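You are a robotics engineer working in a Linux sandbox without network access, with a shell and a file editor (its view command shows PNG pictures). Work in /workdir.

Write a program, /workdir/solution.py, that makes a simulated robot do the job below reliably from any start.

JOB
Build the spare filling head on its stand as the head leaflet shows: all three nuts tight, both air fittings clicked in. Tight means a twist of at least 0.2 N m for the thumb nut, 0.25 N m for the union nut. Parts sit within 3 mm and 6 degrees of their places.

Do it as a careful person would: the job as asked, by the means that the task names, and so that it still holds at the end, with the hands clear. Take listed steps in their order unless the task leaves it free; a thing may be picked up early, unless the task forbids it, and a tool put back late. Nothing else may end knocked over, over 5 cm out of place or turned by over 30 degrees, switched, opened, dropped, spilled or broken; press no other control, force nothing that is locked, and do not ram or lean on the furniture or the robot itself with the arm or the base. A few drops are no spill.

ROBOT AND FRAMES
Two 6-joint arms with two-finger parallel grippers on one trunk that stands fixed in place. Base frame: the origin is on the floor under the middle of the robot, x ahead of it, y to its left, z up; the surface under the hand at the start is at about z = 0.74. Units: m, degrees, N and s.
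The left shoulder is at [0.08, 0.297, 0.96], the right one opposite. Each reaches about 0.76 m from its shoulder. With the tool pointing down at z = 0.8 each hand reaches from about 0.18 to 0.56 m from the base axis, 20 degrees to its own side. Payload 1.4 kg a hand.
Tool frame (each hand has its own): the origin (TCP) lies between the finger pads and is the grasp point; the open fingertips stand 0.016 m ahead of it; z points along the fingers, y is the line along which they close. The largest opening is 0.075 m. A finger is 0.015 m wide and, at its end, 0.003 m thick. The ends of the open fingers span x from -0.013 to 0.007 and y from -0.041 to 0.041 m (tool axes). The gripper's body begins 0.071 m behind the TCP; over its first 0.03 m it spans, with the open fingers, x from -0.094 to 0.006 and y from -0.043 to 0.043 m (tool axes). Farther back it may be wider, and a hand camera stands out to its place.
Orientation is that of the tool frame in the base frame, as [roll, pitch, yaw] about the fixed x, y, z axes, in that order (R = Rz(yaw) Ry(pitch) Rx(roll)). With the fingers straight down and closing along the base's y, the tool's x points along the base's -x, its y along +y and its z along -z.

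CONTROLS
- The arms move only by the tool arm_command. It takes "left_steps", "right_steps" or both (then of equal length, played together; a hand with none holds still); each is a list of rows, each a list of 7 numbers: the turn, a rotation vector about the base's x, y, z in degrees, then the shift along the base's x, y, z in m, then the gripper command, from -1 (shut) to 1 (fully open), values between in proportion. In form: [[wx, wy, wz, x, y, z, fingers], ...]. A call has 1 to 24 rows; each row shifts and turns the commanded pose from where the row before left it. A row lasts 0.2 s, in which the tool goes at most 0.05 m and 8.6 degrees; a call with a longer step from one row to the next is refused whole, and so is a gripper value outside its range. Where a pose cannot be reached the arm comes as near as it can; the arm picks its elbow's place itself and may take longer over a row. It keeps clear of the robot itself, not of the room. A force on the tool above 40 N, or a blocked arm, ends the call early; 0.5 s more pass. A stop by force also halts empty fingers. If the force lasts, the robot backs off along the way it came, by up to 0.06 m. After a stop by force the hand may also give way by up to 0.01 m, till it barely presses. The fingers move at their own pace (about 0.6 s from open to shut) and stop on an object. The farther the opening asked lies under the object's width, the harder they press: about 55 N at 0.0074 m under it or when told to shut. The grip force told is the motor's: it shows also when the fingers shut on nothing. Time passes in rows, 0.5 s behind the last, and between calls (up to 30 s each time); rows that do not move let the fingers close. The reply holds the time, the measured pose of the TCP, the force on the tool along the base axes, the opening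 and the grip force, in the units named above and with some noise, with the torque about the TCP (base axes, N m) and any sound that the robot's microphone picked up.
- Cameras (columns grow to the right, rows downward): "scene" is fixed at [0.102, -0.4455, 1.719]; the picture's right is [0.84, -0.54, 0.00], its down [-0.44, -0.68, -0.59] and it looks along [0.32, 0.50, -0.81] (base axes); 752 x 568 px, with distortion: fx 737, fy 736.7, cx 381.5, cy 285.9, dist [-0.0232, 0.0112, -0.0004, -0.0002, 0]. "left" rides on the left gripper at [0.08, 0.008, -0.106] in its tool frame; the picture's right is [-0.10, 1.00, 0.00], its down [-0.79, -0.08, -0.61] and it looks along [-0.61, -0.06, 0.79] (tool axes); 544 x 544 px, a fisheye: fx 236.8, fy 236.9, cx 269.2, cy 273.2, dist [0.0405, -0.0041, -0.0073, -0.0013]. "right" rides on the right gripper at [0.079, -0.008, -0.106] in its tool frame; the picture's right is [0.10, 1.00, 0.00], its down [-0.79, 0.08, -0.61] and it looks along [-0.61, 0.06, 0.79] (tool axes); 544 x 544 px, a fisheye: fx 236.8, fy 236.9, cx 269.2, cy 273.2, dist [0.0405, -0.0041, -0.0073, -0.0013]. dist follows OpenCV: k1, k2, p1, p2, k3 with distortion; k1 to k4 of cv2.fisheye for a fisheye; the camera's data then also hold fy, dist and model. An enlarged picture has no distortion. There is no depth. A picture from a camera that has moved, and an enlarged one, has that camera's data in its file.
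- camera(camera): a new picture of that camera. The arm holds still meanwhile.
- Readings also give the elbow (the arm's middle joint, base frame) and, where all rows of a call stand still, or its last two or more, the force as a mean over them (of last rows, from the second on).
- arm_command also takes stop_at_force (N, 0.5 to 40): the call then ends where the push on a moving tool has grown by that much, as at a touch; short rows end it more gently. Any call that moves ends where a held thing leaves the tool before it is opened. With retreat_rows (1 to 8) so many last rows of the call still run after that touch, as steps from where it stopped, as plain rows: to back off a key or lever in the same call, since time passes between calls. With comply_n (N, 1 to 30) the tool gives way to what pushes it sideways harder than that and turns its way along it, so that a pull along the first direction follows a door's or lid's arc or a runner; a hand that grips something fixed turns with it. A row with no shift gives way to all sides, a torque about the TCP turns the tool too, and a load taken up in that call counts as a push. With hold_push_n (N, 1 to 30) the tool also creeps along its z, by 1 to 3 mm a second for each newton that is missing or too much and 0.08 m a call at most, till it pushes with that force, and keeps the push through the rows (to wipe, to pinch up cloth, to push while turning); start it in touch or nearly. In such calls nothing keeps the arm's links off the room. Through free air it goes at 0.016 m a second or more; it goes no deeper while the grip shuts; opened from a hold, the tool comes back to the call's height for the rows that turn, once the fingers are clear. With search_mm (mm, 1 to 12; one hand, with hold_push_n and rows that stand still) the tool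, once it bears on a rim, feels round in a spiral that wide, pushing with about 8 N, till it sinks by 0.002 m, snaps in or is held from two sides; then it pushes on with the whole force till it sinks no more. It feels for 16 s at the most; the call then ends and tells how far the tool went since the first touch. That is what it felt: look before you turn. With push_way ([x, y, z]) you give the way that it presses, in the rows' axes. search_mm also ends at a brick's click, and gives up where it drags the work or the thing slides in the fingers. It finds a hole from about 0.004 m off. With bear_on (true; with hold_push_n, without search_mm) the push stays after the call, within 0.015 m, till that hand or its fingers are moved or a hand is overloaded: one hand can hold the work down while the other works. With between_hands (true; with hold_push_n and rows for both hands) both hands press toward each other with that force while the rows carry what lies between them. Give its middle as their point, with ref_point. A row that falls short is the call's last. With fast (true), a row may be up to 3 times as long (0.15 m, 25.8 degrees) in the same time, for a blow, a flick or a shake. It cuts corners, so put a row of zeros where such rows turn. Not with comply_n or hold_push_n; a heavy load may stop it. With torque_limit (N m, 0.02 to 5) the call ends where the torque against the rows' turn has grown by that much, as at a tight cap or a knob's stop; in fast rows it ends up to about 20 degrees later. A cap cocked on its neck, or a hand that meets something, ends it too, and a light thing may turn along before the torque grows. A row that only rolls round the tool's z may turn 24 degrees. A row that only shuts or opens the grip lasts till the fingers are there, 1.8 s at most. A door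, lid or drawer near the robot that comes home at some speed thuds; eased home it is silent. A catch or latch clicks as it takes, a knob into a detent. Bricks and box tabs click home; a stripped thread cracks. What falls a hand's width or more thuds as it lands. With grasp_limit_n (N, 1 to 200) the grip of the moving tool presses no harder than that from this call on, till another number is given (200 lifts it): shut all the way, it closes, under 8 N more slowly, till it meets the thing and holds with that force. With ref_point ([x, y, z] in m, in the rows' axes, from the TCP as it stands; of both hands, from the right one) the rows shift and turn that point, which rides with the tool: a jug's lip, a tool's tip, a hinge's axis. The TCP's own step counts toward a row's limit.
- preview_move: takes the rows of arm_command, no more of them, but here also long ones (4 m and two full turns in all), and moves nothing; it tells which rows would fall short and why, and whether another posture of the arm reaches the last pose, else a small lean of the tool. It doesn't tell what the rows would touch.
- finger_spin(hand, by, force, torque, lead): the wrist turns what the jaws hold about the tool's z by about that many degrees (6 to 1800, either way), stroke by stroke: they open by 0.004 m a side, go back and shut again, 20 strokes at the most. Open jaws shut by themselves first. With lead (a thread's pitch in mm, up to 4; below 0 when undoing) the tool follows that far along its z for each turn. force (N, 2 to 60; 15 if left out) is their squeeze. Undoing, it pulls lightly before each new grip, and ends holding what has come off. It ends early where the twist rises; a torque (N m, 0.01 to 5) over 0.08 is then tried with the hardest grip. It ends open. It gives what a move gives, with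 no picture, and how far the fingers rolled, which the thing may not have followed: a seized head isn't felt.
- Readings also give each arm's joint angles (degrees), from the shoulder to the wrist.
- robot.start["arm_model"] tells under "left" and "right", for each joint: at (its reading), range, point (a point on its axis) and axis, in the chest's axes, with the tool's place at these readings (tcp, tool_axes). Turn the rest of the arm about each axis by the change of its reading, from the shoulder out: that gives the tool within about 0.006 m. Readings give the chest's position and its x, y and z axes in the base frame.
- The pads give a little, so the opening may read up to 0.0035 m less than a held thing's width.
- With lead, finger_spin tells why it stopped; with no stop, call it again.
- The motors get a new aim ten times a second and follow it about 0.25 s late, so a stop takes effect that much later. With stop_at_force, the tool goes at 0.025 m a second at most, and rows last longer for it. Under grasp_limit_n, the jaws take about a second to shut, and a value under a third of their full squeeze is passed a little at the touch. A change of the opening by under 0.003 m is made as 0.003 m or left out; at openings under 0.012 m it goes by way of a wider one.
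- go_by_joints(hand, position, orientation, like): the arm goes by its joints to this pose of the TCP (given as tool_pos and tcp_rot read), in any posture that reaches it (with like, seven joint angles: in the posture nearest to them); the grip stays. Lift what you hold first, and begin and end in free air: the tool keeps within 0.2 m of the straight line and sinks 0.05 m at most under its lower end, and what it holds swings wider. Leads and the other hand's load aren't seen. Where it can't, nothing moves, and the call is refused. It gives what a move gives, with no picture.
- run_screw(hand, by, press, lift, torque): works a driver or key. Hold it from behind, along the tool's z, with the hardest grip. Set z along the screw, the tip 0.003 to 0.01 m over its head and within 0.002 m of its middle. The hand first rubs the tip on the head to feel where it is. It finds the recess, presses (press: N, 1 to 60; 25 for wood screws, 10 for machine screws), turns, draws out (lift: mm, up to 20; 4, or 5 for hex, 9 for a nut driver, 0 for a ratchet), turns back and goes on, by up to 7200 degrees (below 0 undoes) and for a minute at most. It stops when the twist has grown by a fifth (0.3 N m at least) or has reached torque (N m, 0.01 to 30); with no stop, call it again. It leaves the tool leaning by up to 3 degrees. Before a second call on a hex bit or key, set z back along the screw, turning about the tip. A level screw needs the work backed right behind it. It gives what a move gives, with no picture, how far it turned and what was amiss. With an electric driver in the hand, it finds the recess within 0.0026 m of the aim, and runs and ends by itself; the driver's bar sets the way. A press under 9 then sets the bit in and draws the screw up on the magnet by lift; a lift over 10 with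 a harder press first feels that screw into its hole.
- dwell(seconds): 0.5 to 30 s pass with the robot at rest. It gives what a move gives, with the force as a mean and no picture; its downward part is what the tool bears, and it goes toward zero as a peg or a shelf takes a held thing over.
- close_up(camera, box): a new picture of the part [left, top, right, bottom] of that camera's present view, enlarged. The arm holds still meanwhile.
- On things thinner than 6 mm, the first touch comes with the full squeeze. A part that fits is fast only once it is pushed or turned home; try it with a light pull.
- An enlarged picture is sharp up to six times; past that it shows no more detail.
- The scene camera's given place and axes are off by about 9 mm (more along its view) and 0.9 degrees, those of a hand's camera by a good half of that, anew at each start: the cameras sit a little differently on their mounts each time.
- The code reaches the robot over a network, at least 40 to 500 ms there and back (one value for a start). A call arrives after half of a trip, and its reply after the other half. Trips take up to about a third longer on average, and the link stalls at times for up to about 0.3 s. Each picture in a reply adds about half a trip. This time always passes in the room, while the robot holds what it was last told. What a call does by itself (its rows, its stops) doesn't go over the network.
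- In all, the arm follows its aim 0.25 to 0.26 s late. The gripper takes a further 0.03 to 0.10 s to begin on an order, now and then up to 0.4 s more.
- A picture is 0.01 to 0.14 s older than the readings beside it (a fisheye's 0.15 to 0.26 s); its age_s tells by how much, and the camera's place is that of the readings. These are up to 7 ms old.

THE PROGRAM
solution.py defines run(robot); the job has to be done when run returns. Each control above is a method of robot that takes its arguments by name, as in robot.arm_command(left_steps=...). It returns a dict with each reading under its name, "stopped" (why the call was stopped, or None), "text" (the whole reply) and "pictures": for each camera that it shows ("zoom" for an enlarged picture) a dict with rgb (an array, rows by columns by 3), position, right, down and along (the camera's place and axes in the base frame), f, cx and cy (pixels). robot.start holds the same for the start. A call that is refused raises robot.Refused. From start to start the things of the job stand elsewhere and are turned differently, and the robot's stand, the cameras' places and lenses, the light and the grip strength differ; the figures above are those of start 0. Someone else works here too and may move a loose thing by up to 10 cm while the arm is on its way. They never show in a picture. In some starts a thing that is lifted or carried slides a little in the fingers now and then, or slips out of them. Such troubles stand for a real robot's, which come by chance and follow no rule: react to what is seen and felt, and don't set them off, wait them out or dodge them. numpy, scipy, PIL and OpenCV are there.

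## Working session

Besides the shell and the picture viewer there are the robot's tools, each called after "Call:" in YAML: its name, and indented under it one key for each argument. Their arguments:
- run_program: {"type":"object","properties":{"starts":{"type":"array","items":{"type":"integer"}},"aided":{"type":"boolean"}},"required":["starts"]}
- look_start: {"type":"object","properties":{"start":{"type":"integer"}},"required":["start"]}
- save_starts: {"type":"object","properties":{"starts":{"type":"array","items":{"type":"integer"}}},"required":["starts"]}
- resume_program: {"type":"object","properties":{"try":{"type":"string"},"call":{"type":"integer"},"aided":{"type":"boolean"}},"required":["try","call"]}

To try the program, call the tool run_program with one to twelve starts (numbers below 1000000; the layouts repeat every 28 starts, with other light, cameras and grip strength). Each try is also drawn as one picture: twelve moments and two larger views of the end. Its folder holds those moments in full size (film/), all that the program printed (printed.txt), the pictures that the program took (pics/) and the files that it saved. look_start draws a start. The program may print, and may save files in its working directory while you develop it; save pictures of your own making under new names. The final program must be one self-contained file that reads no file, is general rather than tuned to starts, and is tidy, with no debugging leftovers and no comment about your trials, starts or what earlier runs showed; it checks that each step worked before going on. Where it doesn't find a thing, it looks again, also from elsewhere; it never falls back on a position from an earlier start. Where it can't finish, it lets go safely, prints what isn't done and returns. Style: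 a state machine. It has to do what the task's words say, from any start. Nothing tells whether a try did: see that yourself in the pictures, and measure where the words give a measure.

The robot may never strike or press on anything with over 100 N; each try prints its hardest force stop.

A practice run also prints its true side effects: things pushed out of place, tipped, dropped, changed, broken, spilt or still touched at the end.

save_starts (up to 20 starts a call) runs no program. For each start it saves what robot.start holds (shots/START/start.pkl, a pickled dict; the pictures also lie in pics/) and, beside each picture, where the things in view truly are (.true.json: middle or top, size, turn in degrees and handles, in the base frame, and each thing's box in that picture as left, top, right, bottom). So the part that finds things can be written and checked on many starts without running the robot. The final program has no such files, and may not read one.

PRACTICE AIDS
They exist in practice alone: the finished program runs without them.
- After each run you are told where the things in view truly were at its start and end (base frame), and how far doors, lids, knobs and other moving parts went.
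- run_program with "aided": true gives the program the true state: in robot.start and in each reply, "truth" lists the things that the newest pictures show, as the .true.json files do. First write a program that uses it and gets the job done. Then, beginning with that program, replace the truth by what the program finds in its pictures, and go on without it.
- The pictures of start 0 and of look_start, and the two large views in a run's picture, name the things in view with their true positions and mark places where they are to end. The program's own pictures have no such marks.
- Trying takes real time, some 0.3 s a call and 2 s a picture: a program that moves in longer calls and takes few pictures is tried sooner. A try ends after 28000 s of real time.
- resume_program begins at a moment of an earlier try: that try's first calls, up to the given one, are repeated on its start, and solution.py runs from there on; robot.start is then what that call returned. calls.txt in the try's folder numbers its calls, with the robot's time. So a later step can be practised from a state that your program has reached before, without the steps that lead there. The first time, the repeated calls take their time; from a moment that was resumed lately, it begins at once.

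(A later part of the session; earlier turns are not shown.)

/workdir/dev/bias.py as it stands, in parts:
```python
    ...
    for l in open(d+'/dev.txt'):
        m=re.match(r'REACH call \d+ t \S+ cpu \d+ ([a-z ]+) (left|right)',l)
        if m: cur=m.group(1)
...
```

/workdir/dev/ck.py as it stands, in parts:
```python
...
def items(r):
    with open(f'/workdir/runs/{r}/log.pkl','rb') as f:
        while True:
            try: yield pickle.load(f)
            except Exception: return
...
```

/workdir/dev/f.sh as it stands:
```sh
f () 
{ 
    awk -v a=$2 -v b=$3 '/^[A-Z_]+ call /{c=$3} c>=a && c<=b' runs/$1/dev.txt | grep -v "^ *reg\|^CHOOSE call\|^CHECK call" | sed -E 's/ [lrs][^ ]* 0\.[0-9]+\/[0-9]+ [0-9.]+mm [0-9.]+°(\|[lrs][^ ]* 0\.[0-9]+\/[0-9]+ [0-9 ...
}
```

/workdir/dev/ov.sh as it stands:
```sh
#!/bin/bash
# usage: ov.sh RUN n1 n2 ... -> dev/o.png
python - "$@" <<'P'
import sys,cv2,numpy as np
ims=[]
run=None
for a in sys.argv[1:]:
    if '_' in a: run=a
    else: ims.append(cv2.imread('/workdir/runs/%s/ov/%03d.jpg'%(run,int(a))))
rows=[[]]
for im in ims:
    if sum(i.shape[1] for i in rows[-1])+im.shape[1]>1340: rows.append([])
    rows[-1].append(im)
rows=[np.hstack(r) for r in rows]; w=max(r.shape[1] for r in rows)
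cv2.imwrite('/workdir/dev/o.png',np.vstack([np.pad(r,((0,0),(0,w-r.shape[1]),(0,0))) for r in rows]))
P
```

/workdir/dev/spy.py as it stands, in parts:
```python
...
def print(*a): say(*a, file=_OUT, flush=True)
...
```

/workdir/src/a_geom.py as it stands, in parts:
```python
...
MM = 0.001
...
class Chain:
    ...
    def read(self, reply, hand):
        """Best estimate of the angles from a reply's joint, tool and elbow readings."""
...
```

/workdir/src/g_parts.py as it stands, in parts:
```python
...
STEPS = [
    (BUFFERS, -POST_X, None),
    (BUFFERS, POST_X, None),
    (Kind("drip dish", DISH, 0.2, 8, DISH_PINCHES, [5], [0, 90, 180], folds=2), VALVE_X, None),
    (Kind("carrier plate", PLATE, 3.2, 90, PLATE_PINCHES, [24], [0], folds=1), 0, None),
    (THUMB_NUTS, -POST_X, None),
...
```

```bash
cd /workdir; cat src/h_sight.py; sed -n 150,323p src/d_view.py
```

```text
# --------------------------------------------------------------------------
# Taking pictures whose viewpoints are known
# --------------------------------------------------------------------------

class Eyes:
    """The three cameras."""
    MOST_ZOOM = 6
    SCENE_SPREAD = np.diag([5 * MM, 5 * MM, 8 * MM] + [0.9 * DEG] * 3)

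    def __init__(self, robot, arms, calibration, world):
        self.robot, self.arms, self.calibration, self.world = robot, arms, calibration, world
        self.first = robot.start["pictures"]
        self.mounts = {hand: inv(arm.chain.tool(arm.q)) @ View(self.first[hand]).told for hand, arm in arms.items()}
        self.scene = calibration.base @ View(self.first["scene"]).told

    def view(self, camera, picture=None, postures=None):
        """A view from this camera with the arms where they are, or in other postures."""
        view = View(picture or self.first[camera])
        frames = {hand: arm.frames((postures or {}).get(hand)) for hand, arm in self.arms.items()}
        view.camera = camera
        view.T = self.scene if camera == "scene" else frames[camera][-1] @ self.mounts[camera]
        for hand, arm in self.arms.items():
            view.screens += arm_bodies(frames[hand], arm.opening, hand != camera)
        return view

    def take(self, camera):
        return self.view(camera, self.robot.camera(camera=camera)["pictures"][camera])

    def enlarge(self, camera, middle, zoom):
        size = self.view(camera).lens.size
        span = np.rint(size / np.clip(zoom, 1.5, self.MOST_ZOOM))
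        middle = np.clip(middle, span / 2, size - span / 2)
        while camera in HANDS and norm(abs(middle - size / 2) + span / 2) > 0.6 * size[0]:
            middle += 0.03 * (size / 2 - middle)
        corner = np.clip(np.rint(middle - span / 2), 0, size - span)
        reply = self.robot.close_up(camera=camera, box=[int(edge) for edge in (*corner, *corner + span)])
        return self.view(camera, reply["pictures"]["zoom"])

    def zoom(self, camera, points):
        """An enlarged picture that just holds these points."""
        whole = self.view(camera)
        pixels = np.clip(whole.pixels(points), 0, whole.lens.size)
        low, high = pixels.min(0), pixels.max(0)
        return self.enlarge(camera, (low + high) / 2, (whole.lens.size / (high - low + 1)).min())

    def visible(self, view, points, bodies=()):
        return view.lens.covers(view.pixels(points)) & in_sight(points, view.eye, [*view.screens, *bodies])

    def tiles(self, camera, points, zoom, most):
        """Enlarged pictures that together show these points."""
        whole = self.view(camera)
        pixels = whole.pixels(points[self.visible(whole, points, [self.world.leaflet])])
        pixels = pixels[whole.lens.covers(pixels, 22 * whole.lens.fisheye)]
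        half, enough, views = whole.lens.size / zoom / 2, len(pixels) / 50, []
        while len(pixels) > enough and len(views) < most:
            inside = (abs(pixels[:, None] - pixels) < half - 3).all(-1)
            chosen = inside[inside.sum(1).argmax()]
            views.append(self.enlarge(camera, (pixels[chosen].min(0) + pixels[chosen].max(0)) / 2, zoom))
            pixels = pixels[~chosen]
        return views

    def register(self, views, but=None):
        """Corrects the pose of views from one place by the fixed things in them; tells if it could."""
        camera = views[0].camera
        arm = self.arms.get(camera)
        if arm is None:
            about, spread = np.zeros(3), self.SCENE_SPREAD / (10 if but else 2)
        else:
            about, spread = arm.T[:3, 3], root(self.calibration.doubt(camera, arm.q)) * (1 if but else 2)
        match = Match(views, self.world.fixed(but), self.world.bodies(), about).fit(spread, 2 if but else 8)
        if match.support < 0.3 or match.count < 60:
            return False
        for view in views:
            view.T = inv(match.M) @ view.T
        if arm is not None and match.support > 0.38:
            self.calibration.learn(camera, arm.q, inv(match.M) @ arm.T, match.information / 2)
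        return True

    def find_bench(self):
        """Finds the bench and the leaflet in the scene camera's picture."""
        view = self.take("scene")
        match = Match([view], self.world.bench, spacing=3).search(twists([EX * 0.25, EY * 0.12]), 2)
        view.T, base = inv(match.M) @ view.T, inv(match.M) @ self.calibration.base
        match = Match([view], self.world.bench, spacing=3).fit(1.5 * self.SCENE_SPREAD, 25)
        if match.support < 0.3:
            raise Trouble("the stand is not in sight")
        self.scene = view.T = inv(match.M) @ view.T
        self.calibration.begin(base)
        tries = [Match([view], [Body(LEAFLET_EDGES, hinge(2, turn * DEG, EY * 0.15))], about=EY * 0.15)
                 .search(twists([EX * 0.16, EY * 0.09]), 2) for turn in range(-20, 21, 2)]
        best = max(tries, key=lambda match: match.score).refine(twists([EX * 0.1, EY * 0.1], [EZ * 3 * DEG]))
        self.world.leaflet.T = best.M @ best.bodies[0].T

    def find_mount(self, hand):
        """Finds how a hand's camera sits, by the fingers in its pictures."""
        arm = self.arms[hand]
        views = [self.take(hand), self.zoom(hand, apply(arm.T, np.array(box((-20, 10), (-28, 28), (-10, 20))) * MM))]
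        fingers = [Body(shape, pose(EY * side * arm.opening / 2)) for side, shape in FINGER_EDGES.items()]
        for view in views:
            view.T, view.screens = self.mounts[hand], []
        rough = Match(views[:1], fingers, about=views[0].eye, spacing=2).search(twists(np.eye(3) * 14 * MM), 1.5)
        rough.refine(np.diag([5 * MM] * 3 + [0.5 * DEG] * 3))
        fine = Match(views, fingers, about=views[0].eye, spacing=3)
        fine.twist = rough.twist
        fine.refine(np.diag([5 * MM] * 3 + [0.5 * DEG] * 3), (4, 3, 2, 1.5))
        if fine.support > 0.5:
            self.mounts[hand] = inv(fine.M) @ self.mounts[hand]
        return fine.support > 0.5

class Palette:
    """How likely each colour is on each paint. Colours are lightness, redness and blueness against the table's."""
    MEANS_AND_SPREADS = {
        NOTHING: (-0.4, 0, 0.05, 0.6, 0.1, 0.2), BEIGE: (-0.05, 0, 0, 0.2, 0.016, 0.02),
        GREY: (-0.27, -0.04, 0.12, 0.2, 0.018, 0.025), SLATE: (-0.1, -0.07, 0.17, 0.25, 0.016, 0.02),
        STEEL: (-0.22, -0.03, 0.09, 0.3, 0.024, 0.055), LIGHT: (0.03, -0.052, 0.145, 0.3, 0.02, 0.045),
        WHITE: (0.28, -0.054, 0.146, 0.26, 0.018, 0.03), BLACK: (-0.95, -0.047, 0.14, 0.26, 0.022, 0.04),
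        NAVY: (-0.62, -0.19, 0.385, 0.2, 0.045, 0.03), BLUE: (-0.32, -0.26, 0.355, 0.23, 0.05, 0.03),
        RED: (-0.45, 0.39, -0.17, 0.22, 0.05, 0.035), OCHRE: (-0.57, 0.09, -0.39, 0.24, 0.018, 0.04),
        YELLOW: (-0.22, 0.04, -0.44, 0.23, 0.018, 0.035), BROWN: (-0.63, 0.056, -0.06, 0.23, 0.026, 0.04),
        DARK: (-0.85, -0.04, 0.12, 0.35, 0.025, 0.05), PRINT: (0.1, -0.04, 0.116, 0.35, 0.022, 0.04)}
    SHADE = (-0.6, -0.01, 0.04, 0.25, 0.02, 0.03)
    OPPONENTS = np.float32([[1 / 3, 1 / 3, 1 / 3], [1, -1, 0], [-0.5, -0.5, 1]])
    LOW, STEP, BINS = np.float32([-1.7, -0.5, -0.5]), np.float32([0.15, 0.0125, 0.0125]), (19, 81, 81)

    def __init__(self):
        colours = self.LOW + self.STEP * np.indices(self.BINS).reshape(3, -1).T

        def density(row):
            return (1 + (((colours - row[:3]) / row[3:]) ** 2).sum(1) / 5) ** -4 / np.prod(row[3:])

        self.likelihood = np.float32([density(row) for _, row in sorted(self.MEANS_AND_SPREADS.items())])
        self.likelihood[BEIGE] += 0.3 * density(self.SHADE)

    def codes(self, tone):
        colour = cv2.transform(tone, self.OPPONENTS)
        colour[..., 1:] /= np.sqrt(1 + (colour[..., 1:2] ** 2 + colour[..., 2:] ** 2) / 0.5 ** 2)
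        bins = np.rint((colour - self.LOW) / self.STEP).astype(np.int16)
        return np.ravel_multi_index(np.moveaxis(bins, -1, 0), self.BINS, mode="clip").astype(np.int32)

    def evidence(self, codes, paints, known):
        """From -1 to 1: do these paints explain some colours better than the known ones? Steel mirrors the table."""
        painted, plain = self.likelihood[paints, codes], self.likelihood[known, codes] + 8
        evidence = (painted - plain) / (painted + plain)
        evidence = np.where(paints == STEEL, np.minimum(0.35 + evidence / 2, painted / 100), evidence)
        return np.where(known == NOTHING, np.minimum(evidence, 0.2), evidence)

    def judge(self, view, body, others):
        """A function that tells, from -1 to 1, how well the colours in a view bear out a pose of a body."""
        others = [other for other in [*others, *view.screens] if other is not body]
        inside = RANDOM.uniform(body.shape.low, body.shape.high, (260, 3))
        pixels = RANDOM.uniform(0.1, 0.9, (300, 2)) * view.lens.size
        paints = cast(others, view.eye, view.rays(pixels))[1]
        expected = np.array([self.MEANS_AND_SPREADS[paint][:3] for paint in paints]) @ np.linalg.inv(self.OPPONENTS).T
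        table = np.float32(np.median(sample(view.tone, pixels[None])[0] - expected, 0))

        def agreement(T):
            points = apply(T, inside)
            rays, pixels = unit(points - view.eye), view.pixels(points)
            near, paints, _ = cast([Body(body.shape, T)], view.eye, rays)
            far, known, _ = cast(others, view.eye, rays)
            seen = (near < far) & view.lens.covers(pixels)
            codes = self.codes(sample(view.tone, pixels[None]) - table)[0]
            return self.evidence(codes, paints, known)[seen].sum() / (seen.sum() + 10)

        return agreement


PALETTE = Palette()


class Match:
    """Finds the rigid motion M of some bodies that lays their edges on those in some views."""

    def __init__(self, views, bodies, others=(), about=None, spacing=5):
        self.views, self.bodies, self.others, self.spacing = views, bodies, others, spacing
        self.about = bodies[0].middle if about is None else about
        self.twist, self.information = np.zeros(6), np.zeros((6, 6))
        self.score = self.support = self.credit = 0.0
        self.collect()

    @property
    def M(self):
        return motion(self.twist, self.about)

    def collect(self):
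        now = [Body(body.shape, self.M @ body.T) for body in self.bodies]
        around = now + [body for body in self.others if body not in self.bodies]
        self.samples = []
        for view in self.views:
            rows = [(view.edges(body, around, self.spacing), was.T) for body, was in zip(now, self.bodies)]
            rows = np.vstack([np.hstack([apply(T, s[:, :3]), s[:, 3:] @ T[:3, :3].T]) for s, T in rows])
            if len(rows) >= 8:
                self.samples.append((view, rows))
        self.count = sum(len(rows) for _, rows in self.samples)

    def search(self, ranges, grain=3.0):
        """Tries a grid of motions within the ranges (one twist a row) and takes the best."""
        if not self.samples:
            return self
        drawn = [(view, *view.draw(self.M, rows[::len(rows) // 400 + 1])) for view, rows in self.samples]
        rates = [pixel_rates(view, points, self.about + self.twist[:3]) @ ranges.T for view, points, _, _ in drawn]
        spans = np.array([np.sqrt((rate ** 2).sum(1).mean(0)) for rate in rates])
        counts = np.maximum(spans.max(0) / grain, 0.5)
        counts = np.ceil(counts * min(1, (4000 / np.prod(2 * counts + 1)) ** (1 / len(counts)))).astype(int)
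        grid = np.stack(np.meshgrid(*[np.linspace(-1, 1, 2 * n + 1) for n in counts]), -1).reshape(-1, len(counts))
        total = -0.03 * (grid ** 2).mean(1)
        for (view, _, pixels, normals), rate, span in zip(drawn, rates, spans):
            shrink = max(1, round((span / counts).max() / 1.7))
            field = cv2.GaussianBlur(edge_field(view.tone, shrink), (0, 0), 0.7)
            tried = pixels + (grid @ rate.reshape(-1, len(counts)).T).reshape(len(grid), -1, 2)
            found = sample(field, (tried + 0.5) / shrink - 0.5).reshape(len(grid), -1)
            total = total + found @ doubled(normals).ravel() / sum(len(row[2]) for row in drawn)
        self.twist = self.twist + grid[total.argmax()] @ ranges
        self.score = total.max()
        self.collect()
        return self

    def refine(self, spread, reaches=(5, 3, 2, 1.5)):
        """Least squares from here, the motion being expected within spread (one twist a row)."""
        for reach in reaches if self.samples else ():
            rates, misses, weights = [], [], []
            for view, rows in self.samples:
                points, pixels, normals = view.draw(self.M, rows)
                noise = math.hypot(1, 0.25 * MM / view.pixel_size(points.mean(0)))
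                miss, weight = view.nearest_edges(pixels, normals, reach * math.sqrt(noise))
                rate = pixel_rates(view, points, self.about + self.twist[:3])
                rates.append(np.einsum("ni,nij->nj", normals, rate) / noise)
                misses.append(miss / noise)
                weights.append(weight)
            rates, misses, weights = np.vstack(rates), np.concatenate(misses), np.concatenate(weights)
            wanted, A = misses + rates @ self.twist, rates @ spread.T
            for scale in (reach / 2, reach / 3, reach / 4):
                trust = weights / (1 + ((wanted - rates @ self.twist) / scale) ** 2)
                normal = (A.T * trust) @ A + np.eye(len(spread))
                self.twist = np.linalg.solve(normal, (A.T * trust) @ wanted) @ spread
            self.information = (rates.T * trust) @ rates
            self.support = self.credit = float(np.mean(weights * (abs(wanted - rates @ self.twist) < 0.7)))
        return self

    def fit(self, spread, hops=4):
        """Searches the ways within spread that show most in the views, refines, and hops to better fits nearby."""
        if not self.samples:
            return self
        drawn = [(view, *view.draw(self.M, rows)) for view, rows in self.samples]
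        A = np.vstack([np.einsum("ni,nij->nj", normals, pixel_rates(view, points, self.about))
                       for view, points, _, normals in drawn]) @ spread.T
        _, sizes, ways = (part[:6] for part in np.linalg.svd(A / math.sqrt(len(A)), full_matrices=False))
        plain = copy.copy(self).refine(2 * spread, (8, 5, 3, 2, 1.5))
        if sizes[0] > 1.5:
            self.search(3 * ways[:3] @ spread, grain=2.0)
        if sizes[0] > 5:
            self.search((ways * np.minimum(3, max(4, sizes[0] / 2) / sizes)[:, None])[:4] @ spread, grain=1.5)

        def merit(match):
            return match.credit - 0.001 * norm(match.twist @ np.linalg.pinv(spread)) ** 2

        best, idle = max(plain, self.refine(2 * spread, (5, 4, 3, 2, 1.5)), key=merit), 0
        while idle < hops * (1 if best.support > 0.48 else 3) and best.support < 0.62:
            other = copy.copy(best)
            stride = np.minimum(1.5, RANDOM.uniform(1.5, 5) / sizes)
            other.twist = best.twist * (idle % 3 != 1) + RANDOM.normal(size=len(sizes)) * stride @ ways @ spread
            other.refine(2 * spread, (12, 8, 5, 3, 2, 1.5))
            idle = 0 if merit(other) > merit(best) + 0.01 else idle + 1
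            best = max(best, other, key=merit)
        return best


class Sighting(Match):
    """A match of one part, which its colours have to bear out too."""

    def __init__(self, views, part, others):
        super().__init__(views, [part], others)
        self.first, self.judges = part.T, [PALETTE.judge(view, part, others) for view, _ in self.samples]

    @property
    def T(self):
        return self.M @ self.first

    def refine(self, spread, reaches):
        super().refine(spread, reaches)
        self.credit += 0.4 * np.mean([judge(self.T) for judge in self.judges])
        return self
```

```bash
cd /workdir; ls runs | cut -c1-3 | uniq -c | tr '\n' ' '; echo; for r in 03[0-8] 044; do cat runs/${r}_start*/dev.txt 2>/dev/null; done | grep -E "^[A-Z_]+:" | sed -E 's/; the commanded.*//; s/[0-9.]+/N/g; s/\((left|right) hand\)//; s/(left|right)/X/g' | sort | uniq -c | sort -rn | head -70; cat dev/spy.py dev/spy_job.py dev/exp2.py
```

```text
      1 002       1 003       2 004       4 006       1 007       2 008       1 009       1 010       2 011      12 012       1 013       1 014       1 015       1 016       1 017       3 018      12 019       4 020       1 021       1 022       6 023       6 024       2 025       2 026       1 027       8 028       8 029       1 030       1 031       8 032       1 033       1 034       1 035       1 036       1 037       8 038       1 039       1 040       1 041       1 042       1 043       8 044 
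     41 CHECK: the valve gasket is N mm and N degrees off
      7 GRASP: the X arm stopped in row N : the held thing X the tool
      5 GRASP: the fingers are N mm apart on the valve gasket
      5 CARRY: no free way for the X arm
      4 REACH: the buffer has been moved
      4 CARRY: the X arm fell short
      3 SEEK: the valve gasket is not on the bench
      3 REACH: the nozzle liner has been moved
      3 INSERT: the buffer has missed its seat
      3 CARRY: the X arm stopped in row N : the held thing X the tool
      3 CARRY: the X arm stopped in row N : the force on the tool passed its limit at N N (the readings are from after the stop)
      2 REACH: the cap gripper is not where it seemed to be
      2 REACH: the X arm stopped in row N : the force on the tool passed its limit at N N (the readings are from after the stop)
      2 CHECK: the valve spring is N mm and N degrees off
      2 CHECK: the valve gasket is not seen in its place
      1 SEEK: the valve spring is not on the bench
      1 SEEK: the cap gripper is not on the bench
      1 SCREW: the X arm stopped in row N : the held thing X the tool
      1 REACH: the thumb nut has been moved
      1 REACH: the photo eye has been moved
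      1 REACH: the nozzle liner is not where it seemed to be
      1 REACH: the drip dish has been moved
      1 REACH: the carrier plate has been moved
      1 REACH: the cap gripper has been moved
      1 REACH: the blue air fitting has been moved
      1 REACH: the black air fitting has been moved
      1 REACH: the X arm fell short
      1 INSERT: the cap gripper has missed its seat
      1 GRASP: the fingers are N mm apart on the valve spring
      1 GRASP: the fingers are N mm apart on the buffer
      1 GRASP: the fingers are N mm apart on the black air fitting
      1 CHOOSE: no way to take the valve gasket
      1 CHECK: the valve spring is not seen in its place
      1 CHECK: the nozzle liner is N mm and N degrees off
      1 CHECK: the drip dish is N mm and N degrees off
      1 CHECK: the buffer is not seen in its place


# ---- dev instrumentation ----
import pickle, time, os, traceback
np.set_printoptions(precision=2, suppress=True, linewidth=220)
cv2.setNumThreads(1)
LOG = open('log.pkl', 'wb')
def dump(*item):
    pickle.dump(item, LOG); LOG.flush()
_OUT = open('dev.txt', 'w'); say = print
def print(*a): say(*a, file=_OUT, flush=True)
def slim(reply): return {k: v for k, v in reply.items() if k not in ('truth', 'pictures')}
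def spy(cls, name):
    def deco(f):
        orig = getattr(cls, name)
        setattr(cls, name, lambda self, *a, **k: f(orig, self, *a, **k))
    return deco
@spy(Arm, 'send')
def _(orig, self, aims, **k):
    import sys
    q0, aim0 = self.q, self.aim
    try: return orig(self, aims, **k)
    finally: dump('send', sys._getframe(2).f_code.co_name, self.hand, q0, aim0, np.array(aims), self.q, slim(self.reply), self.part and self.part.kind.name, k)
@spy(Arm, 'glide')
def _(orig, self, postures, *a, **k):
    q0 = self.q; d = self.drag.copy()
    orig(self, postures, *a, **k); dump('glide', self.hand, q0, np.array(postures), self.q, d, a, k, self.part and self.part.kind.name)
@spy(Arm, 'nudge')
def _(orig, self, step):
    q0 = self.q; d = self.kick.copy()
    orig(self, step); dump('nudge', self.hand, q0, step, self.q, d, self.part and self.part.kind.name)
@spy(Arm, 'settle')
def _(orig, self, goal, point, *a, **k):
    t0 = self.reply['t']; e0 = apply(goal, point) - apply(self.T, point)
    ok = orig(self, goal, point, *a, **k)
    print('   settle', self.hand, ok, e0 / MM, '->', (apply(goal, point) - apply(self.T, point)) / MM, gap(self.T, goal)[1] / DEG, '%.1fs' % (self.reply['t'] - t0)); return ok
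def pack(v): return dict(png=cv2.imencode('.png', v.rgb)[1], lens=vars(v.lens), told=v.told, T=v.T, camera=v.camera)


def _overlay(view, bodies, others, size=400):
    s = size / view.rgb.shape[0]; im = cv2.resize((255 * (view.rgb / 255) ** 0.8).astype(np.uint8), None, fx=s, fy=s, interpolation=cv2.INTER_AREA)
    for b, c in bodies:
        e = view.edges(b, others, 7)
        if len(e):
            p = np.rint((view.draw(b.T, e)[1] + 0.5) * s - 0.5).astype(int); im[p[:, 1].clip(0, im.shape[0] - 1), p[:, 0].clip(0, im.shape[1] - 1)] = c
    return im
_N = [0]; _CALLS = [0]; _TRUTH = {}
os.makedirs('ov', exist_ok=True)
def _save(job, views, part, tag):
    _N[0] += 1
    if views: cv2.imwrite('ov/%03d.jpg' % _N[0], np.hstack([_overlay(v, [(b, (255, 0, 255)) for b in job.world.fixed(part)] + [(part, (0, 255, 0))] * (part.T is not None), job.world.bodies()) for v in views])[..., ::-1], [cv2.IMWRITE_JPEG_QUALITY, 93, cv2.IMWRITE_JPEG_SAMPLING_FACTOR, cv2.IMWRITE_JPEG_SAMPLING_FACTOR_444])
    dump('views', [pack(v) for v in views], {h: (a.q, a.opening, a.frames()) for h, a in job.arms.items()}, tag, _N[0], job.world.parts.index(part), [(p.T, p.seated) for p in job.world.parts], job.world.leaflet.T)
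    return '#%d' % _N[0]
class _Robot:
    def __init__(s, r): s._r = r; s.start = r.start; s.Refused = r.Refused
    def __getattr__(s, n):
        if n.startswith('_'): raise AttributeError(n)
        def f(**k):
            _CALLS[0] += 1; r = getattr(s._r, n)(**k)
            if r.get('truth'): _TRUTH['now'] = r['truth']
            odd = {a: b for a, b in r.items() if not a.startswith(('left_', 'right_', 'chest', 'left joints', 'right joints')) and a not in ('t', 'text', 'pictures', 'truth') and not a.startswith(('stopped in', 'stops so')) and b}
            if odd: print('   !!', _CALLS[0], odd)
            if 't' in r: _TRUTH['t'] = r['t']
            return r
        return f
def _things():
    t = _TRUTH.get('now') or []
    return t['things'] if isinstance(t, dict) else t
def _true(job, part):
    if 'W' not in _TRUTH or part.T is None: return ''
    c = [(apply(_TRUTH['W'], t['centre']) - part.middle, t) for t in _things() if t['name'] == part.kind.name]
    if not c: return ''
    d, t = min(c, key=lambda x: norm(x[0])); return 'true-est %s tilt %s yaw %.0f foot %.0f' % ((d / MM).round(1), t['tilt'], t['yaw'], t['foot_top_z'][0] * 1000 - 740)
_LAST = {}
@spy(Match, 'fit')
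def _(orig, self, *a):
    _LAST['match'] = orig(self, *a); return _LAST['match']
@spy(Part, 'adopt')
def _(orig, self, seen):
    _LAST['seen'] = seen; return orig(self, seen)
def _sup(m): return 'sup %.2f %.2f/%d' % (m.support, m.credit, m.count)
@spy(Eyes, 'register')
def _(orig, self, views, *a):
    ok = orig(self, views, *a); m = _LAST['match']
    _LAST.setdefault('reg', []).append('%s%s %.2f/%d %.1fmm %.1f°' % (views[0].camera[0], '' if ok else '(NO)', m.support, m.count, norm(m.twist[:3]) / MM, norm(m.twist[3:]) / DEG)); return ok
@spy(Job, 'measure')
def _(orig, self, part, *a, **k):
    _LAST['reg'] = []
    try: return orig(self, part, *a, **k)
    finally:
        m = _LAST['seen']; d, w = gap(part.kind.nearest(part.seat, part.T), part.T)
        print('  measure', _save(self, m.views, part, 'measure'), '|'.join(_LAST['reg']), _sup(m), 'moved', m.twist[:3] / MM, m.twist[3:] / DEG, 'off', d / MM, w / DEG, _true(self, part))
@spy(Job, 'eye_on')
def _(orig, self, arm, part, *a):
    _LAST['seen'] = None; ok = orig(self, arm, part, *a); m = _LAST['seen']
    if m is None: print('  eye_on blind'); return ok
    print('  eye_on', _save(self, m.views, part, 'eye'), ok, _sup(m), m.twist[:3] / MM, m.twist[3:] / DEG, _true(self, part)); return ok
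@spy(Arm, 'press')
def _(orig, self, postures, point, *a, **k):
    orig(self, postures, point, *a, **k); p = self.part
    print('   press', np.array(a[:1]), np.array(a[1:2]) / DEG, 'F', self.reply[self.hand + '_wrist_force'], *(('off', (p.T[:3, 3] - p.seat[:3, 3]) / MM, gap(p.kind.nearest(p.seat, p.T), p.T)[1] / DEG, _true(None, p)) if p else (apply(self.T, point) / MM,)))
@spy(Arm, 'fingers')
def _(orig, self, *a):
    orig(self, *a); print('   fingers', np.array(a), '%.1f' % (self.opening / MM), self.reply[self.hand + '_grasp_force'])
@spy(Arm, 'stroke')
def _(orig, self, postures, *a, **k):
    r = np.nan
    try: r = orig(self, postures, *a, **k); return r
    finally: print('   stroke %s %.2f' % (self.hand[0], r), '%d/%d' % (abs(postures - self.q).sum(1).argmin(), len(postures) - 1), 'M', self.reply[self.hand + '_moment'][2], _true(_LAST['job'], _LAST['job'].part).split(']')[-1])
class _Pickler(pickle.Pickler):
    def persistent_id(self, o):
        if isinstance(o, _Robot): return 'robot'
        if isinstance(o, Kind): return 'k%d' % [s[0] for s in STEPS].index(o)
        if isinstance(o, Shape): return 's' + next(n for n, v in globals().items() if v is o)
        if isinstance(o, View): return 'none'
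def _wrap_state(name):
    @spy(Job, name)
    def _(orig, self):
        m = self.move
        print(name.upper(), 'call', _CALLS[0], 't', _TRUTH.get('t'), 'cpu %.0f' % time.process_time(), *((m.part.kind.name, m.arm.hand, 'final' if m.final else 'stage %s' % (m.goal[:3, 3] / MM).round(), 'cost %.1f' % m.cost + 'T' * int(m.tight), 'tilt %.0f' % (math.acos(np.clip(-m.place[2, 2], -1, 1)) / DEG)) if name == 'reach' else ()))
        os.makedirs('ck', exist_ok=True)
        with open('ck/%d.pkl' % _CALLS[0], 'wb') as f: _Pickler(f).dump((name, _flat(self), _TRUTH))
        return orig(self)
def _flat(job):
    P = job.world.parts; m = job.move
    return dict(job={k: v for k, v in vars(job).items() if isinstance(v, (int, float, bool, np.ndarray))},
                cal={k: v for k, v in vars(job.calibration).items() if k != 'chains'},
                arms={h: ({k: v for k, v in vars(a).items() if k not in ('robot', 'calibration', 'chain', 'part', 'reply', 'mate')}, a.part and P.index(a.part)) for h, a in job.arms.items()},
                eyes=(job.eyes.mounts, job.eyes.scene), leaflet=job.world.leaflet.T,
                parts=[{k: v for k, v in vars(p).items() if k not in ('kind', 'shape', 'host', 'drawn')} for p in P],
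                move=m and {**vars(m), 'part': P.index(m.part), 'arm': m.arm.hand})
def _restore(robot, path):
    name, d, tr = pickle.load(open(path, 'rb')); _TRUTH.update(tr); now = robot.start
    robot.start = pickle.load(open(os.path.dirname(os.path.dirname(path)) + '/start.pkl', 'rb')); job = Job(robot); P = job.world.parts
    vars(job).update(d['job']); vars(job.calibration).update(d['cal']); job.eyes.mounts, job.eyes.scene = d['eyes']; job.world.leaflet.T = d['leaflet']
    if '/024_' in path:
        c = job.calibration; h, q, seen, wh = c.sightings[-1]; c.state[4:] = np.concatenate([(np.r_[c.offsets[h], c.sag[h]] - c.USUAL[:2].ravel()).tolist() + (c.state[4:].reshape(2, 18)[i, 12:] * c.PRIOR[16:22]).tolist() for i, h in enumerate(HANDS)]) / (c.PRIOR[4:] + 1e-12)
    for p, v in zip(P, d['parts']): vars(p).update(v)
    for h, (v, i) in d['arms'].items(): vars(job.arms[h]).update(v); job.arms[h].part = None if i is None else P[i]; job.arms[h].commanded = v.get('commanded', job.arms[h].chain.tool(v['aim']))
    if d['move']: job.move = Move(**{**d['move'], 'part': P[d['move']['part']], 'arm': job.arms[d['move']['arm']]})
    for a in job.arms.values(): a.reply = now if 't' in now else a.reply
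    _CALLS[0] = int(os.path.basename(path)[:-4]); return job, State['CHOOSE' if name == 'reach' else name.upper()]
def run(robot):
    robot = _Robot(robot)
    for st in State:
        if hasattr(Job, st.name.lower()): _wrap_state(st.name.lower())
    if robot.start.get('t') == 0:
        job, state = Job(robot), State.ORIENT
        _TRUTH['now'] = robot.start.get('truth')
        g = [t for t in _things() if 'gasket' in t['name']]
        if g: _TRUTH['W'] = inv(hinge(2, -90 * DEG, [*(np.round((np.array(g[0]['centre'][:2]) + [.145, .27]) / .05) * .05 + [.015, .02]), .74]))
    else:
        job, state = _restore(robot, RESUME)
    pickle.dump(robot.start, open('start.pkl', 'wb'))
    _LAST['job'] = job
    try: job.run(state)
    except Exception: print(traceback.format_exc()); say(traceback.format_exc()[-200:])
    say('done', sum(p.done for p in job.world.parts), 'troubles', job.troubles, 'cpu %.0f' % time.process_time(), 'MB', __import__('resource').getrusage(0).ru_maxrss // 1024)
@spy(Finder, 'accept')
def _(orig, self, part, T):
    sc = self.template(part.kind).scores(self.charts, T[None])[0]; orig(self, part, T)
    _LAST.setdefault('acc', []).append('%s %d %s%s' % (part.kind.name.split()[-1], sc * 100, (part.middle / MM).round().astype(int).tolist(), '' if T[2, 2] > .995 else T[:3, 2].round(2).tolist()))
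@spy(Finder, 'search')
def _(orig, self, *a):
    _LAST['acc'] = []; orig(self, *a); print('  reg', '|'.join(_LAST['reg'][-9:])); print('  found', len(self.charts), ' | '.join(_LAST['acc']), 'MISSING', [p.kind.name for p in self.world.parts if p.T is None])
@spy(Finder, 'chart')
def _(orig, self, views):
    orig(self, views)
    if len(views) > 1: dump('chart', [pack(v) for v in views], {h: (a.q, a.opening, a.frames()) for h, a in _LAST['job'].arms.items()}, _CALLS[0])
@spy(Job, 'check')
def _(orig, self):
    p = self.part
    try: return orig(self)
    finally:
        m = _LAST.get('seen')
        if m is not None and p.T is not None:
            d, w = gap(p.kind.nearest(p.seat, p.T), p.T)
            print('  checked', _save(self, m.views, p, 'check'), p.kind.name, _sup(m), 'off', d / MM, w / DEG, _true(self, p))
        elif m is not None: print('  checked', _save(self, m.views, p, 'check'), p.kind.name, _sup(m), 'NOT SEEN')
```

```bash
cd /workdir; cat > /tmp/dips.py <<'E'
exec(open('/workdir/dev/lib.py').read())
import re,collections
kinds={s[0].name:s[0] for s in STEPS}
stat=collections.defaultdict(list)
for f in sorted(glob.glob('/workdir/runs/0[234]*/dev.txt')):
    if f.split('/')[3]<'028': continue
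    kind=None; st=None; pr=[]
    for l in open(f):
        m=re.match(r'([A-Z_]+) call (\d+) t \S+ cpu \d+ ?(.*)',l)
        if m:
            if st=='INSERT' and kind and pr:
                stat[kind.name].append((f.split('/')[3],c,pr))
            st=m[1]; pr=[]; c=m[2]
            if st=='REACH':
                kind=next(k for n,k in kinds.items() if m[3].startswith(n))
        m=re.match(r'\s+press \[([\d.]+)\] \[([\d.]*)\] F \[(.*?)\] off \[(.*?)\]',l)
        if m: pr.append((float(m[1]),np.array(m[4].split(),float),float(m[3].split(',')[2])))
for n,L in stat.items():
    k=kinds[n]; print('==',n,k.gates/MM,len(L))
    out=[]
    for r,c,pr in L:
        i=next((i for i,p in enumerate(pr) if p[0] in (2,0.5)),len(pr))
        if i==0: continue
        last=pr[i-1]; rel=last[1][2]-k.gates[-1]/MM
        s='%.1f(%d)'%(rel,last[0])
        if len(pr)>i:
            z=pr[i][1][2]-(k.drop+k.thread)/MM
            if z>3: s+='->%.0f[%s:%s]'%(z,r[:3]+r[9:],c)
        out.append((rel,s))
    print(' '.join(s for _,s in sorted(out)[::-1][:16]), '... median %.1f'%np.median([r for r,_ in out]), [s for _,s in sorted(out)[::-1][16:] if '->' in s])
E
python /tmp/dips.py
```

```text
== buffer [36.] 83
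-2.8(1) -2.9(1) -2.9(1) -2.9(1)->19[04422:216] -3.0(1) -3.0(1) -3.1(1) -3.1(1) -3.1(1) -3.2(1)->20[02815:139] -3.2(1) -3.3(1)->27[03836:122] -3.3(1) -3.3(1) -3.4(1) -3.4(1) ... median -7.0 ['-7.1(1)->4[04422:230]']
== drip dish [5.] 39
-2.9(1) -3.0(1) -3.0(1) -3.2(1) -3.2(1) -4.1(1) -4.2(1) -4.2(1) -4.4(1) -4.5(1) -4.5(1) -4.6(1) -4.8(1) -4.9(1) -4.9(1) -5.0(1) ... median -5.4 []
== carrier plate [24.] 39
-3.3(1) -3.5(1) -3.5(1) -4.0(1) -4.3(1) -4.4(1) -4.6(1) -4.8(1) -5.3(1) -5.6(1) -5.9(1) -6.0(1) -6.0(1) -6.1(1) -6.1(1) -6.2(1) ... median -6.7 []
== thumb nut [14.] 77
-2.8(1) -2.8(1) -2.9(1) -2.9(1) -3.0(1) -3.0(1) -3.0(1) -3.1(1) -3.2(1) -3.5(1) -3.6(1) -3.7(1) -3.7(1) -3.8(1) -4.1(1) -4.2(1) ... median -7.4 []
== valve body [54.5  6.7] 39
-3.0(3) -3.1(1) -3.1(1) -3.1(1) -3.2(3) -3.2(3) -3.3(1) -3.4(1) -4.0(1)->5[03844:734] -4.5(1) -5.1(1) -5.6(1) -5.6(1) -5.6(1) -5.6(1) -5.7(1) ... median -6.4 []
== nozzle liner [74.5] 39
-5.6(1) -5.8(1) -6.5(1) -6.7(1) -7.1(1) -7.4(1) -7.4(1) -7.5(1) -7.5(1) -7.5(1) -7.5(1) -7.5(1) -7.6(1) -7.6(1) -7.8(1) -7.9(1) ... median -8.5 []
== valve stem [25.] 39
-6.1(1) -6.1(1) -6.3(1) -6.4(1) -6.5(1) -7.0(1) -7.0(1) -7.1(1) -7.2(1) -7.3(1) -7.3(1) -7.3(1) -7.6(1) -7.7(1) -7.8(1) -7.9(1) ... median -8.4 []
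== valve gasket [12.] 44
-0.6(1) -0.8(1) -0.8(1) -0.8(1) -1.1(1) -1.1(1) -1.3(1) -1.3(1) -1.4(1) -1.6(1) -1.6(1) -1.6(1) -1.6(1) -1.7(1) -1.7(1) -1.7(1) ... median -1.8 []
== valve spring [22.] 38
-6.0(1) -6.4(1)->3[0285:1138] -6.6(1) -6.7(1) -7.2(1) -7.5(1) -7.6(1) -7.9(1) -8.1(1) -8.2(1) -8.3(1) -8.4(1) -8.5(1) -8.5(1) -8.8(1) -8.9(1) ... median -9.4 []
== air cylinder [7.] 34
-3.2(1) -3.4(1) -3.9(1) -4.2(1) -4.3(1) -4.4(1) -6.0(1) -6.0(1) -6.4(1) -6.6(1) -6.9(1) -7.1(1) -7.1(1) -7.1(1) -7.1(1) -7.2(1) ... median -7.2 []
== union nut [33.4] 36
-3.8(1) -3.9(1) -4.1(1) -4.2(1) -4.3(1) -4.4(1) -4.4(1) -4.5(1) -4.5(1) -4.6(1) -4.7(1) -4.7(1) -4.8(1) -4.8(1) -4.9(1) -5.0(1) ... median -5.2 ['-5.7(1)->8[03228:1091]']
== photo eye [20.] 33
-3.1(1) -3.2(1) -3.2(1) -3.6(1) -3.6(1) -3.9(1) -3.9(1) -4.1(1) -4.2(1) -4.6(1) -4.7(1) -5.0(1) -6.0(1) -6.1(1) -6.1(1) -6.6(1) ... median -6.6 []
== cap gripper [58.3 36.3] 33
-2.8(1) -3.0(1)->5[03236:1267] -3.2(5)->26[04422:1666] -4.4(1) -4.7(1) -4.9(1) -5.7(1) -5.7(1) -5.8(1) -6.4(1) -6.5(1) -6.8(1) -6.8(1) -7.4(1) -7.5(1) -7.6(1) ... median -7.7 []
== black air fitting [9.] 33
-2.4(1)->6[0285:1578] -2.5(1) -2.7(1) -2.8(1)->5[03242:1188] -2.8(1) -2.8(1) -2.9(1)->7[02810:1146] -2.9(1) -3.0(1) -3.0(1)->5[04421:1313] -3.2(1)->5[0283:1042] -3.7(1)->5[02911:1252] -3.9(1) -4.1(1) -4.4(1)->4[02819:1328] -6.2(1) ... median -6.4 []
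== blue air fitting [9.] 32
-3.0(1) -3.1(1) -3.2(1)->6[02915:1456] -3.2(1) -3.3(1) -3.3(1)->5[03245:1174] -3.3(1)->6[03844:1462] -3.3(1) -3.5(1)->6[03846:1472] -3.5(1)->5[02916:1461] -3.5(1) -3.5(1) -3.6(1) -3.8(1) -4.3(1) -4.4(1)->6[03236:1505] ... median -4.4 []
```

```bash
cd /workdir; . dev/f.sh; f 044_start22 1842 1890 200 | head -30; echo; f 044_start25 1200 1300 200; echo; f 044_start21 1100 1235 260; dev/ov.sh 044_start22 135 137 138
```

```text
REACH call 1842 t 2954.8 cpu 481 black air fitting right final cost 2.5 tilt 55
  eye_on #138 True sup 0.54 0.84/296 [-4.03 -4.96 -8.71] [-0.63  1.09  0.15] 
GRASP call 1849 t 2973.3 cpu 483
   settle right False [ 0.84 -2.63 -8.31] -> [ 0.64 -2.28 -8.93] [ 0.06 -1.02  0.45] 12.9s
  eye_on blind
   settle right False [ 0.64 -2.28 -8.93] -> [ 0.43 -2.1  -8.81] [ 0.13 -0.89  0.41] 11.1s
   fingers [  0 200] 11.9 56.9
CARRY call 1869 t 3005.7 cpu 483
INSERT call 1871 t 3015.3 cpu 484
  measure #139 sup 0.62 0.80/235 moved [ 2.53 -6.82  1.63] [ 0.4  -0.38 -0.01] off [ 0.47 -7.33 20.47] [-0.13  0.59 -0.  ] 
   settle right True [-1.   -1.43 -2.14] -> [ 0.07 -0.28 -1.45] [ 0.14 -0.34 -0.18] 2.9s
  measure #140 sup 0.60 0.79/236 moved [ 0.34  0.27 -0.43] [ 0.07 -0.28  0.  ] off [-0.3   1.1  14.94] [-0.08  0.06 -0.  ] 
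   settle right True [-0.38 -0.53 -1.02] -> [ 0.06 -0.28 -0.52] [ 0.2  -0.04 -0.3 ] 2.1s
  measure #141 sup 0.63 0.83/261 moved [-0.18 -0.06  0.15] [-0.57 -0.14 -0.  ] off [-0.88  0.63 14.59] [-0.78 -0.1   0.  ] 
   press [1] [0.] F [-1.4, -2.1, 1.9] off [ 0.49 -1.25  2.28] [-1.72 -0.93  0.  ] 
   press [2] [0.] F [3.7, 2.3, 0.4] off [-1.38 -0.4   1.51] [ 0.75 -0.24 -0.  ] 
   press [5] [0.6] F [-4.2, -3.1, 4.7] off [ 1.78  1.1  -1.6 ] [-0.59  0.04 -0.  ] 
CLICK call 1888 t 3040.2 cpu 487
   !! 1889 {'heard': 'snap'}
   press [12] [0.5] F [-2.7, -2.3, 15.7] off [-0.11 -3.47 -8.18] [-1.33  0.16 -0.  ] 
RELEASE call 1890 t 3045.1 cpu 487
   fingers [0.02] 24.0 0.1

CARRY call 1226 t 2050.4 cpu 296
CARRY: no free way for the right arm
RECOVER call 1226 t 2050.4 cpu 297
CARRY call 1226 t 2050.4 cpu 297
CARRY: no free way for the right arm
RECOVER call 1226 t 2050.4 cpu 297
CARRY call 1226 t 2050.4 cpu 297
SET_DOWN call 1227 t 2053.7 cpu 297
  eye_on #111 True sup 0.78 0.79/175 [-1.32  0.97  0.14] [-1.46 -0.62  0.51] 
   press [1.5] [] F [0.3, -0.3, 6.0] off [-137.06 -152.42 -104.28] [-61.92 -64.38  -0.  ] 
RELEASE call 1229 t 2056.8 cpu 297
   fingers [0.02] 24.0 0.0
REACH call 1232 t 2060.8 cpu 300 black air fitting left stage [ 163. -105.    7.] cost 12.9 tilt 1
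  eye_on #112 True sup 0.64 0.94/213 [ 6.18  0.67 -4.07] [-0.6  -0.62  0.79] 
GRASP call 1240 t 2083.3 cpu 302
   settle left True [ 0.6   1.51 -1.77] -> [-0.34 -0.77  0.26] [-0.18  0.21  0.17] 1.0s
  eye_on #113 True sup 0.69 0.99/187 [ 0.12 -0.28 -0.24] [-0.34 -0.35  0.31] 
   settle left True [-0.22 -1.05  0.02] -> [ 0.08 -0.18 -0.05] [-0.36 -0.23  0.08] 1.3s
   fingers [  0 200] 12.2 57.0
CARRY call 1247 t 2094.2 cpu 302
SET_DOWN call 1249 t 2100.5 cpu 302
  eye_on #114 True sup 0.70 1.00/200 [2.27 1.05 0.42] [ 0.23 -0.34 -1.24] 
   press [1.5] [] F [1.5, -2.1, 6.5] off [ 198.69 -106.11 -106.92] [ 46.14 -78.49  -0.  ] 
RELEASE call 1251 t 2103.5 cpu 303
   fingers [0.03] 25.1 0.1
REACH call 1254 t 2107.5 cpu 305 black air fitting right final cost 2.6 tilt 60
  eye_on #115 True sup 0.57 0.79/234 [-1.78 -0.74 -4.39] [-0.12  0.2   0.84] 
GRASP call 1261 t 2126.5 cpu 306
   settle right False [-2.62  0.58 -4.77] -> [-2.49  0.31 -4.75] [-0.37  0.87 -0.57] 12.1s
  eye_on #116 True sup 0.70 0.96/326 [0.37 0.27 4.24] [ 0.04 -0.07  0.04] 
   settle right False [-2.12  0.58 -0.5 ] -> [-1.41 -0.44 -0.44] [-0.01  0.23  0.01] 8.4s
   fingers [  0 200] 11.8 56.8
CARRY call 1282 t 2155.1 cpu 307
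INSERT call 1284 t 2164.9 cpu 307
  measure #117 sup 0.70 0.85/142 moved [-0.85 -2.01 -1.03] [-0.4  -1.39 -0.02] off [-1.09 -2.29 16.86] [-0.37 -1.84 -0.  ] 
   settle right False [ 0.48  2.71 -2.92] -> [ 0.49 -1.35 -0.2 ] [-0.32  0.25  0.59] 12.3s
  measure #118 sup 0.74 0.93/155 moved [ 0.36  0.85 -0.07] [ 0.02 -0.56 -0.  ] off [-0.59  2.63 14.08] [ 0.34 -0.81  0.  ] 
   settle right False [-0.03 -2.2  -0.14] -> [0.18 0.69 2.05] [0.49 0.53 0.08] 10.4s
  measure #119 sup 0.71 0.90/157 moved [-0.2  -0.13 -0.2 ] [-0.1 -0.1  0. ] off [-0.99 -0.42 11.7 ] [-0.6  -0.63  0.  ] 
   settle right True [0.34 0.87 2.24] -> [-0.25  0.19  1.67] [0.48 0.53 0.34] 10.4s
  measure #120 sup 0.75 0.93/158 moved [-0.15 -0.06  0.2 ] [0.06 0.05 0.  ] off [-0.56  0.21 12.47] [-0.43 -0.48 -0.  ] 
   press [1] [0.] F [-0.9, -0.3, 2.0] off [ 0.83 -0.78  1.49] [-0.95 -1.44 -0.  ] 
   press [2] [0.] F [2.5, 4.6, 3.1] off [-0.15  1.06  1.42] [ 0.28  0.52 -0.  ] 
   press [5] [0.6] F [-2.1, -5.9, 7.0] off [-2.2  -2.09 -0.6 ] [-0.08 -0.46  0.  ] 

  checked #96 photo eye sup 0.62 0.86/259 off [ 0.01 -0.11 -0.09] [-0.53 -0.14 -0.  ] 
REACH call 1103 t 2113.8 cpu 207 cap gripper right final cost 1.0 tilt 45
  eye_on #97 False sup 0.50 0.38/303 [-1.87 -1.98  6.1 ] [-0.72  1.1   0.82] 
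REACH: the cap gripper is not where it seemed to be
RECOVER call 1109 t 2128.4 cpu 209
SURVEY call 1112 t 2146.5 cpu 209
  found 9 gripper 62 [-217, -192, 42][-0.12, -0.09, 0.99] | fitting 56 [-343, -52, 8][0.07, 1.0, -0.02] | fitting 50 [-347, -152, 7][0.93, -0.37, -0.02] MISSING []
REACH call 1163 t 2204.1 cpu 232 cap gripper left final cost 1.3 tilt 30
  eye_on #98 False sup 0.34 0.25/501 [ 0.36 -2.08 -0.74] [-2.92  0.31  1.26] 
REACH: the cap gripper is not where it seemed to be
RECOVER call 1167 t 2219.3 cpu 234
SURVEY call 1170 t 2235.4 cpu 234
  found 9 gripper 61 [-218, -192, 42][-0.12, -0.08, 0.99] | fitting 55 [-343, -52, 8][0.07, 1.0, -0.02] | fitting 52 [-347, -152, 7][0.94, -0.34, -0.02] MISSING []
REACH call 1222 t 2298.7 cpu 255 cap gripper left final cost 2.7 tilt 30
  eye_on #99 True sup 0.50 0.80/411 [-1.28  1.16  6.35] [-0.48 -0.76  1.33] 
GRASP call 1226 t 2310.5 cpu 256
   settle left True [-0.58  1.25 -2.27] -> [ 0.03  0.09 -1.08] [-0.18 -0.08  0.18] 1.1s
  eye_on #100 True sup 0.37 0.71/383 [ 0.2  -0.34 -1.77] [-0.4   0.54  0.31] 
   settle left True [ 0.56 -0.04 -2.79] -> [ 0.03  0.34 -1.18] [-0.05 -0.01 -0.54] 2.0s
   fingers [  0 200] 27.6 57.9
CARRY call 1233 t 2323.4 cpu 257
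INSERT call 1235 t 2330.3 cpu 257
  measure #101 sup 0.36 0.44/769 moved [ 3.49 -9.2  -5.48] [-5.95 -2.91 -0.31] off [  5.46 -14.16  75.33] [-4.98 -3.27 -0.71] 
   settle left False [1.41 2.62 6.29] -> [1.41 2.62 6.29] [ 1.33 -0.52 -0.26] 0.0s
  measure #102 sup 0.46 0.57/779 moved [0.21 2.25 0.08] [-1.26  0.72 -1.09] off [-1.49 -0.25 57.03] [-2.58  1.25 -0.83] 
   settle left False [0.9  2.09 6.76] -> [0.9  2.09 6.76] [ 1.22 -0.25 -0.31] 0.0s
  measure #103 sup 0.47 0.57/754 moved [0.31 0.41 0.34] [ 0.36  0.02 -0.18] off [-0.31 -0.3  56.74] [-0.86  0.27  0.13] 
   settle left True [1.   3.78 4.07] -> [ 0.24 -0.01  0.45] [ 0.27 -0.07  0.15] 7.4s
  measure #104 sup 0.49 0.59/746 moved [0.48 0.12 0.16] [ 0.07 -0.08  0.25] off [ 0.59  1.31 62.87] [-0.19 -0.01  0.09] 
   press [1] [0.] F [-0.3, 0.0, 0.6] off [-0.67 -1.71 52.53] [-1.41  0.47  0.14] 
   settle left True [-0.    1.82  1.94] -> [-0.33  0.04  0.67] [ 0.25 -0.25  0.09] 3.6s
  measure #105 sup 0.48 0.58/669 moved [-0.89  0.42 -0.39] [-0.67 -0.16  0.35] off [-0.45 -0.08 40.25] [-0.92  0.09  0.26] 
   press [1] [0.] F [-3.0, 0.4, -1.5] off [-1.09 -0.41 34.39] [-1.46  0.32  0.31] 
   press [3] [0.6] F [0.3, -0.4, 0.6] off [-3.13 -3.01 16.49] [-2.27  1.02  0.25] 
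   press [2] [0.] F [6.7, -0.4, 1.5] off [ 1.32 -1.07  0.93] [ 0.19 -0.27 -0.21] 
```

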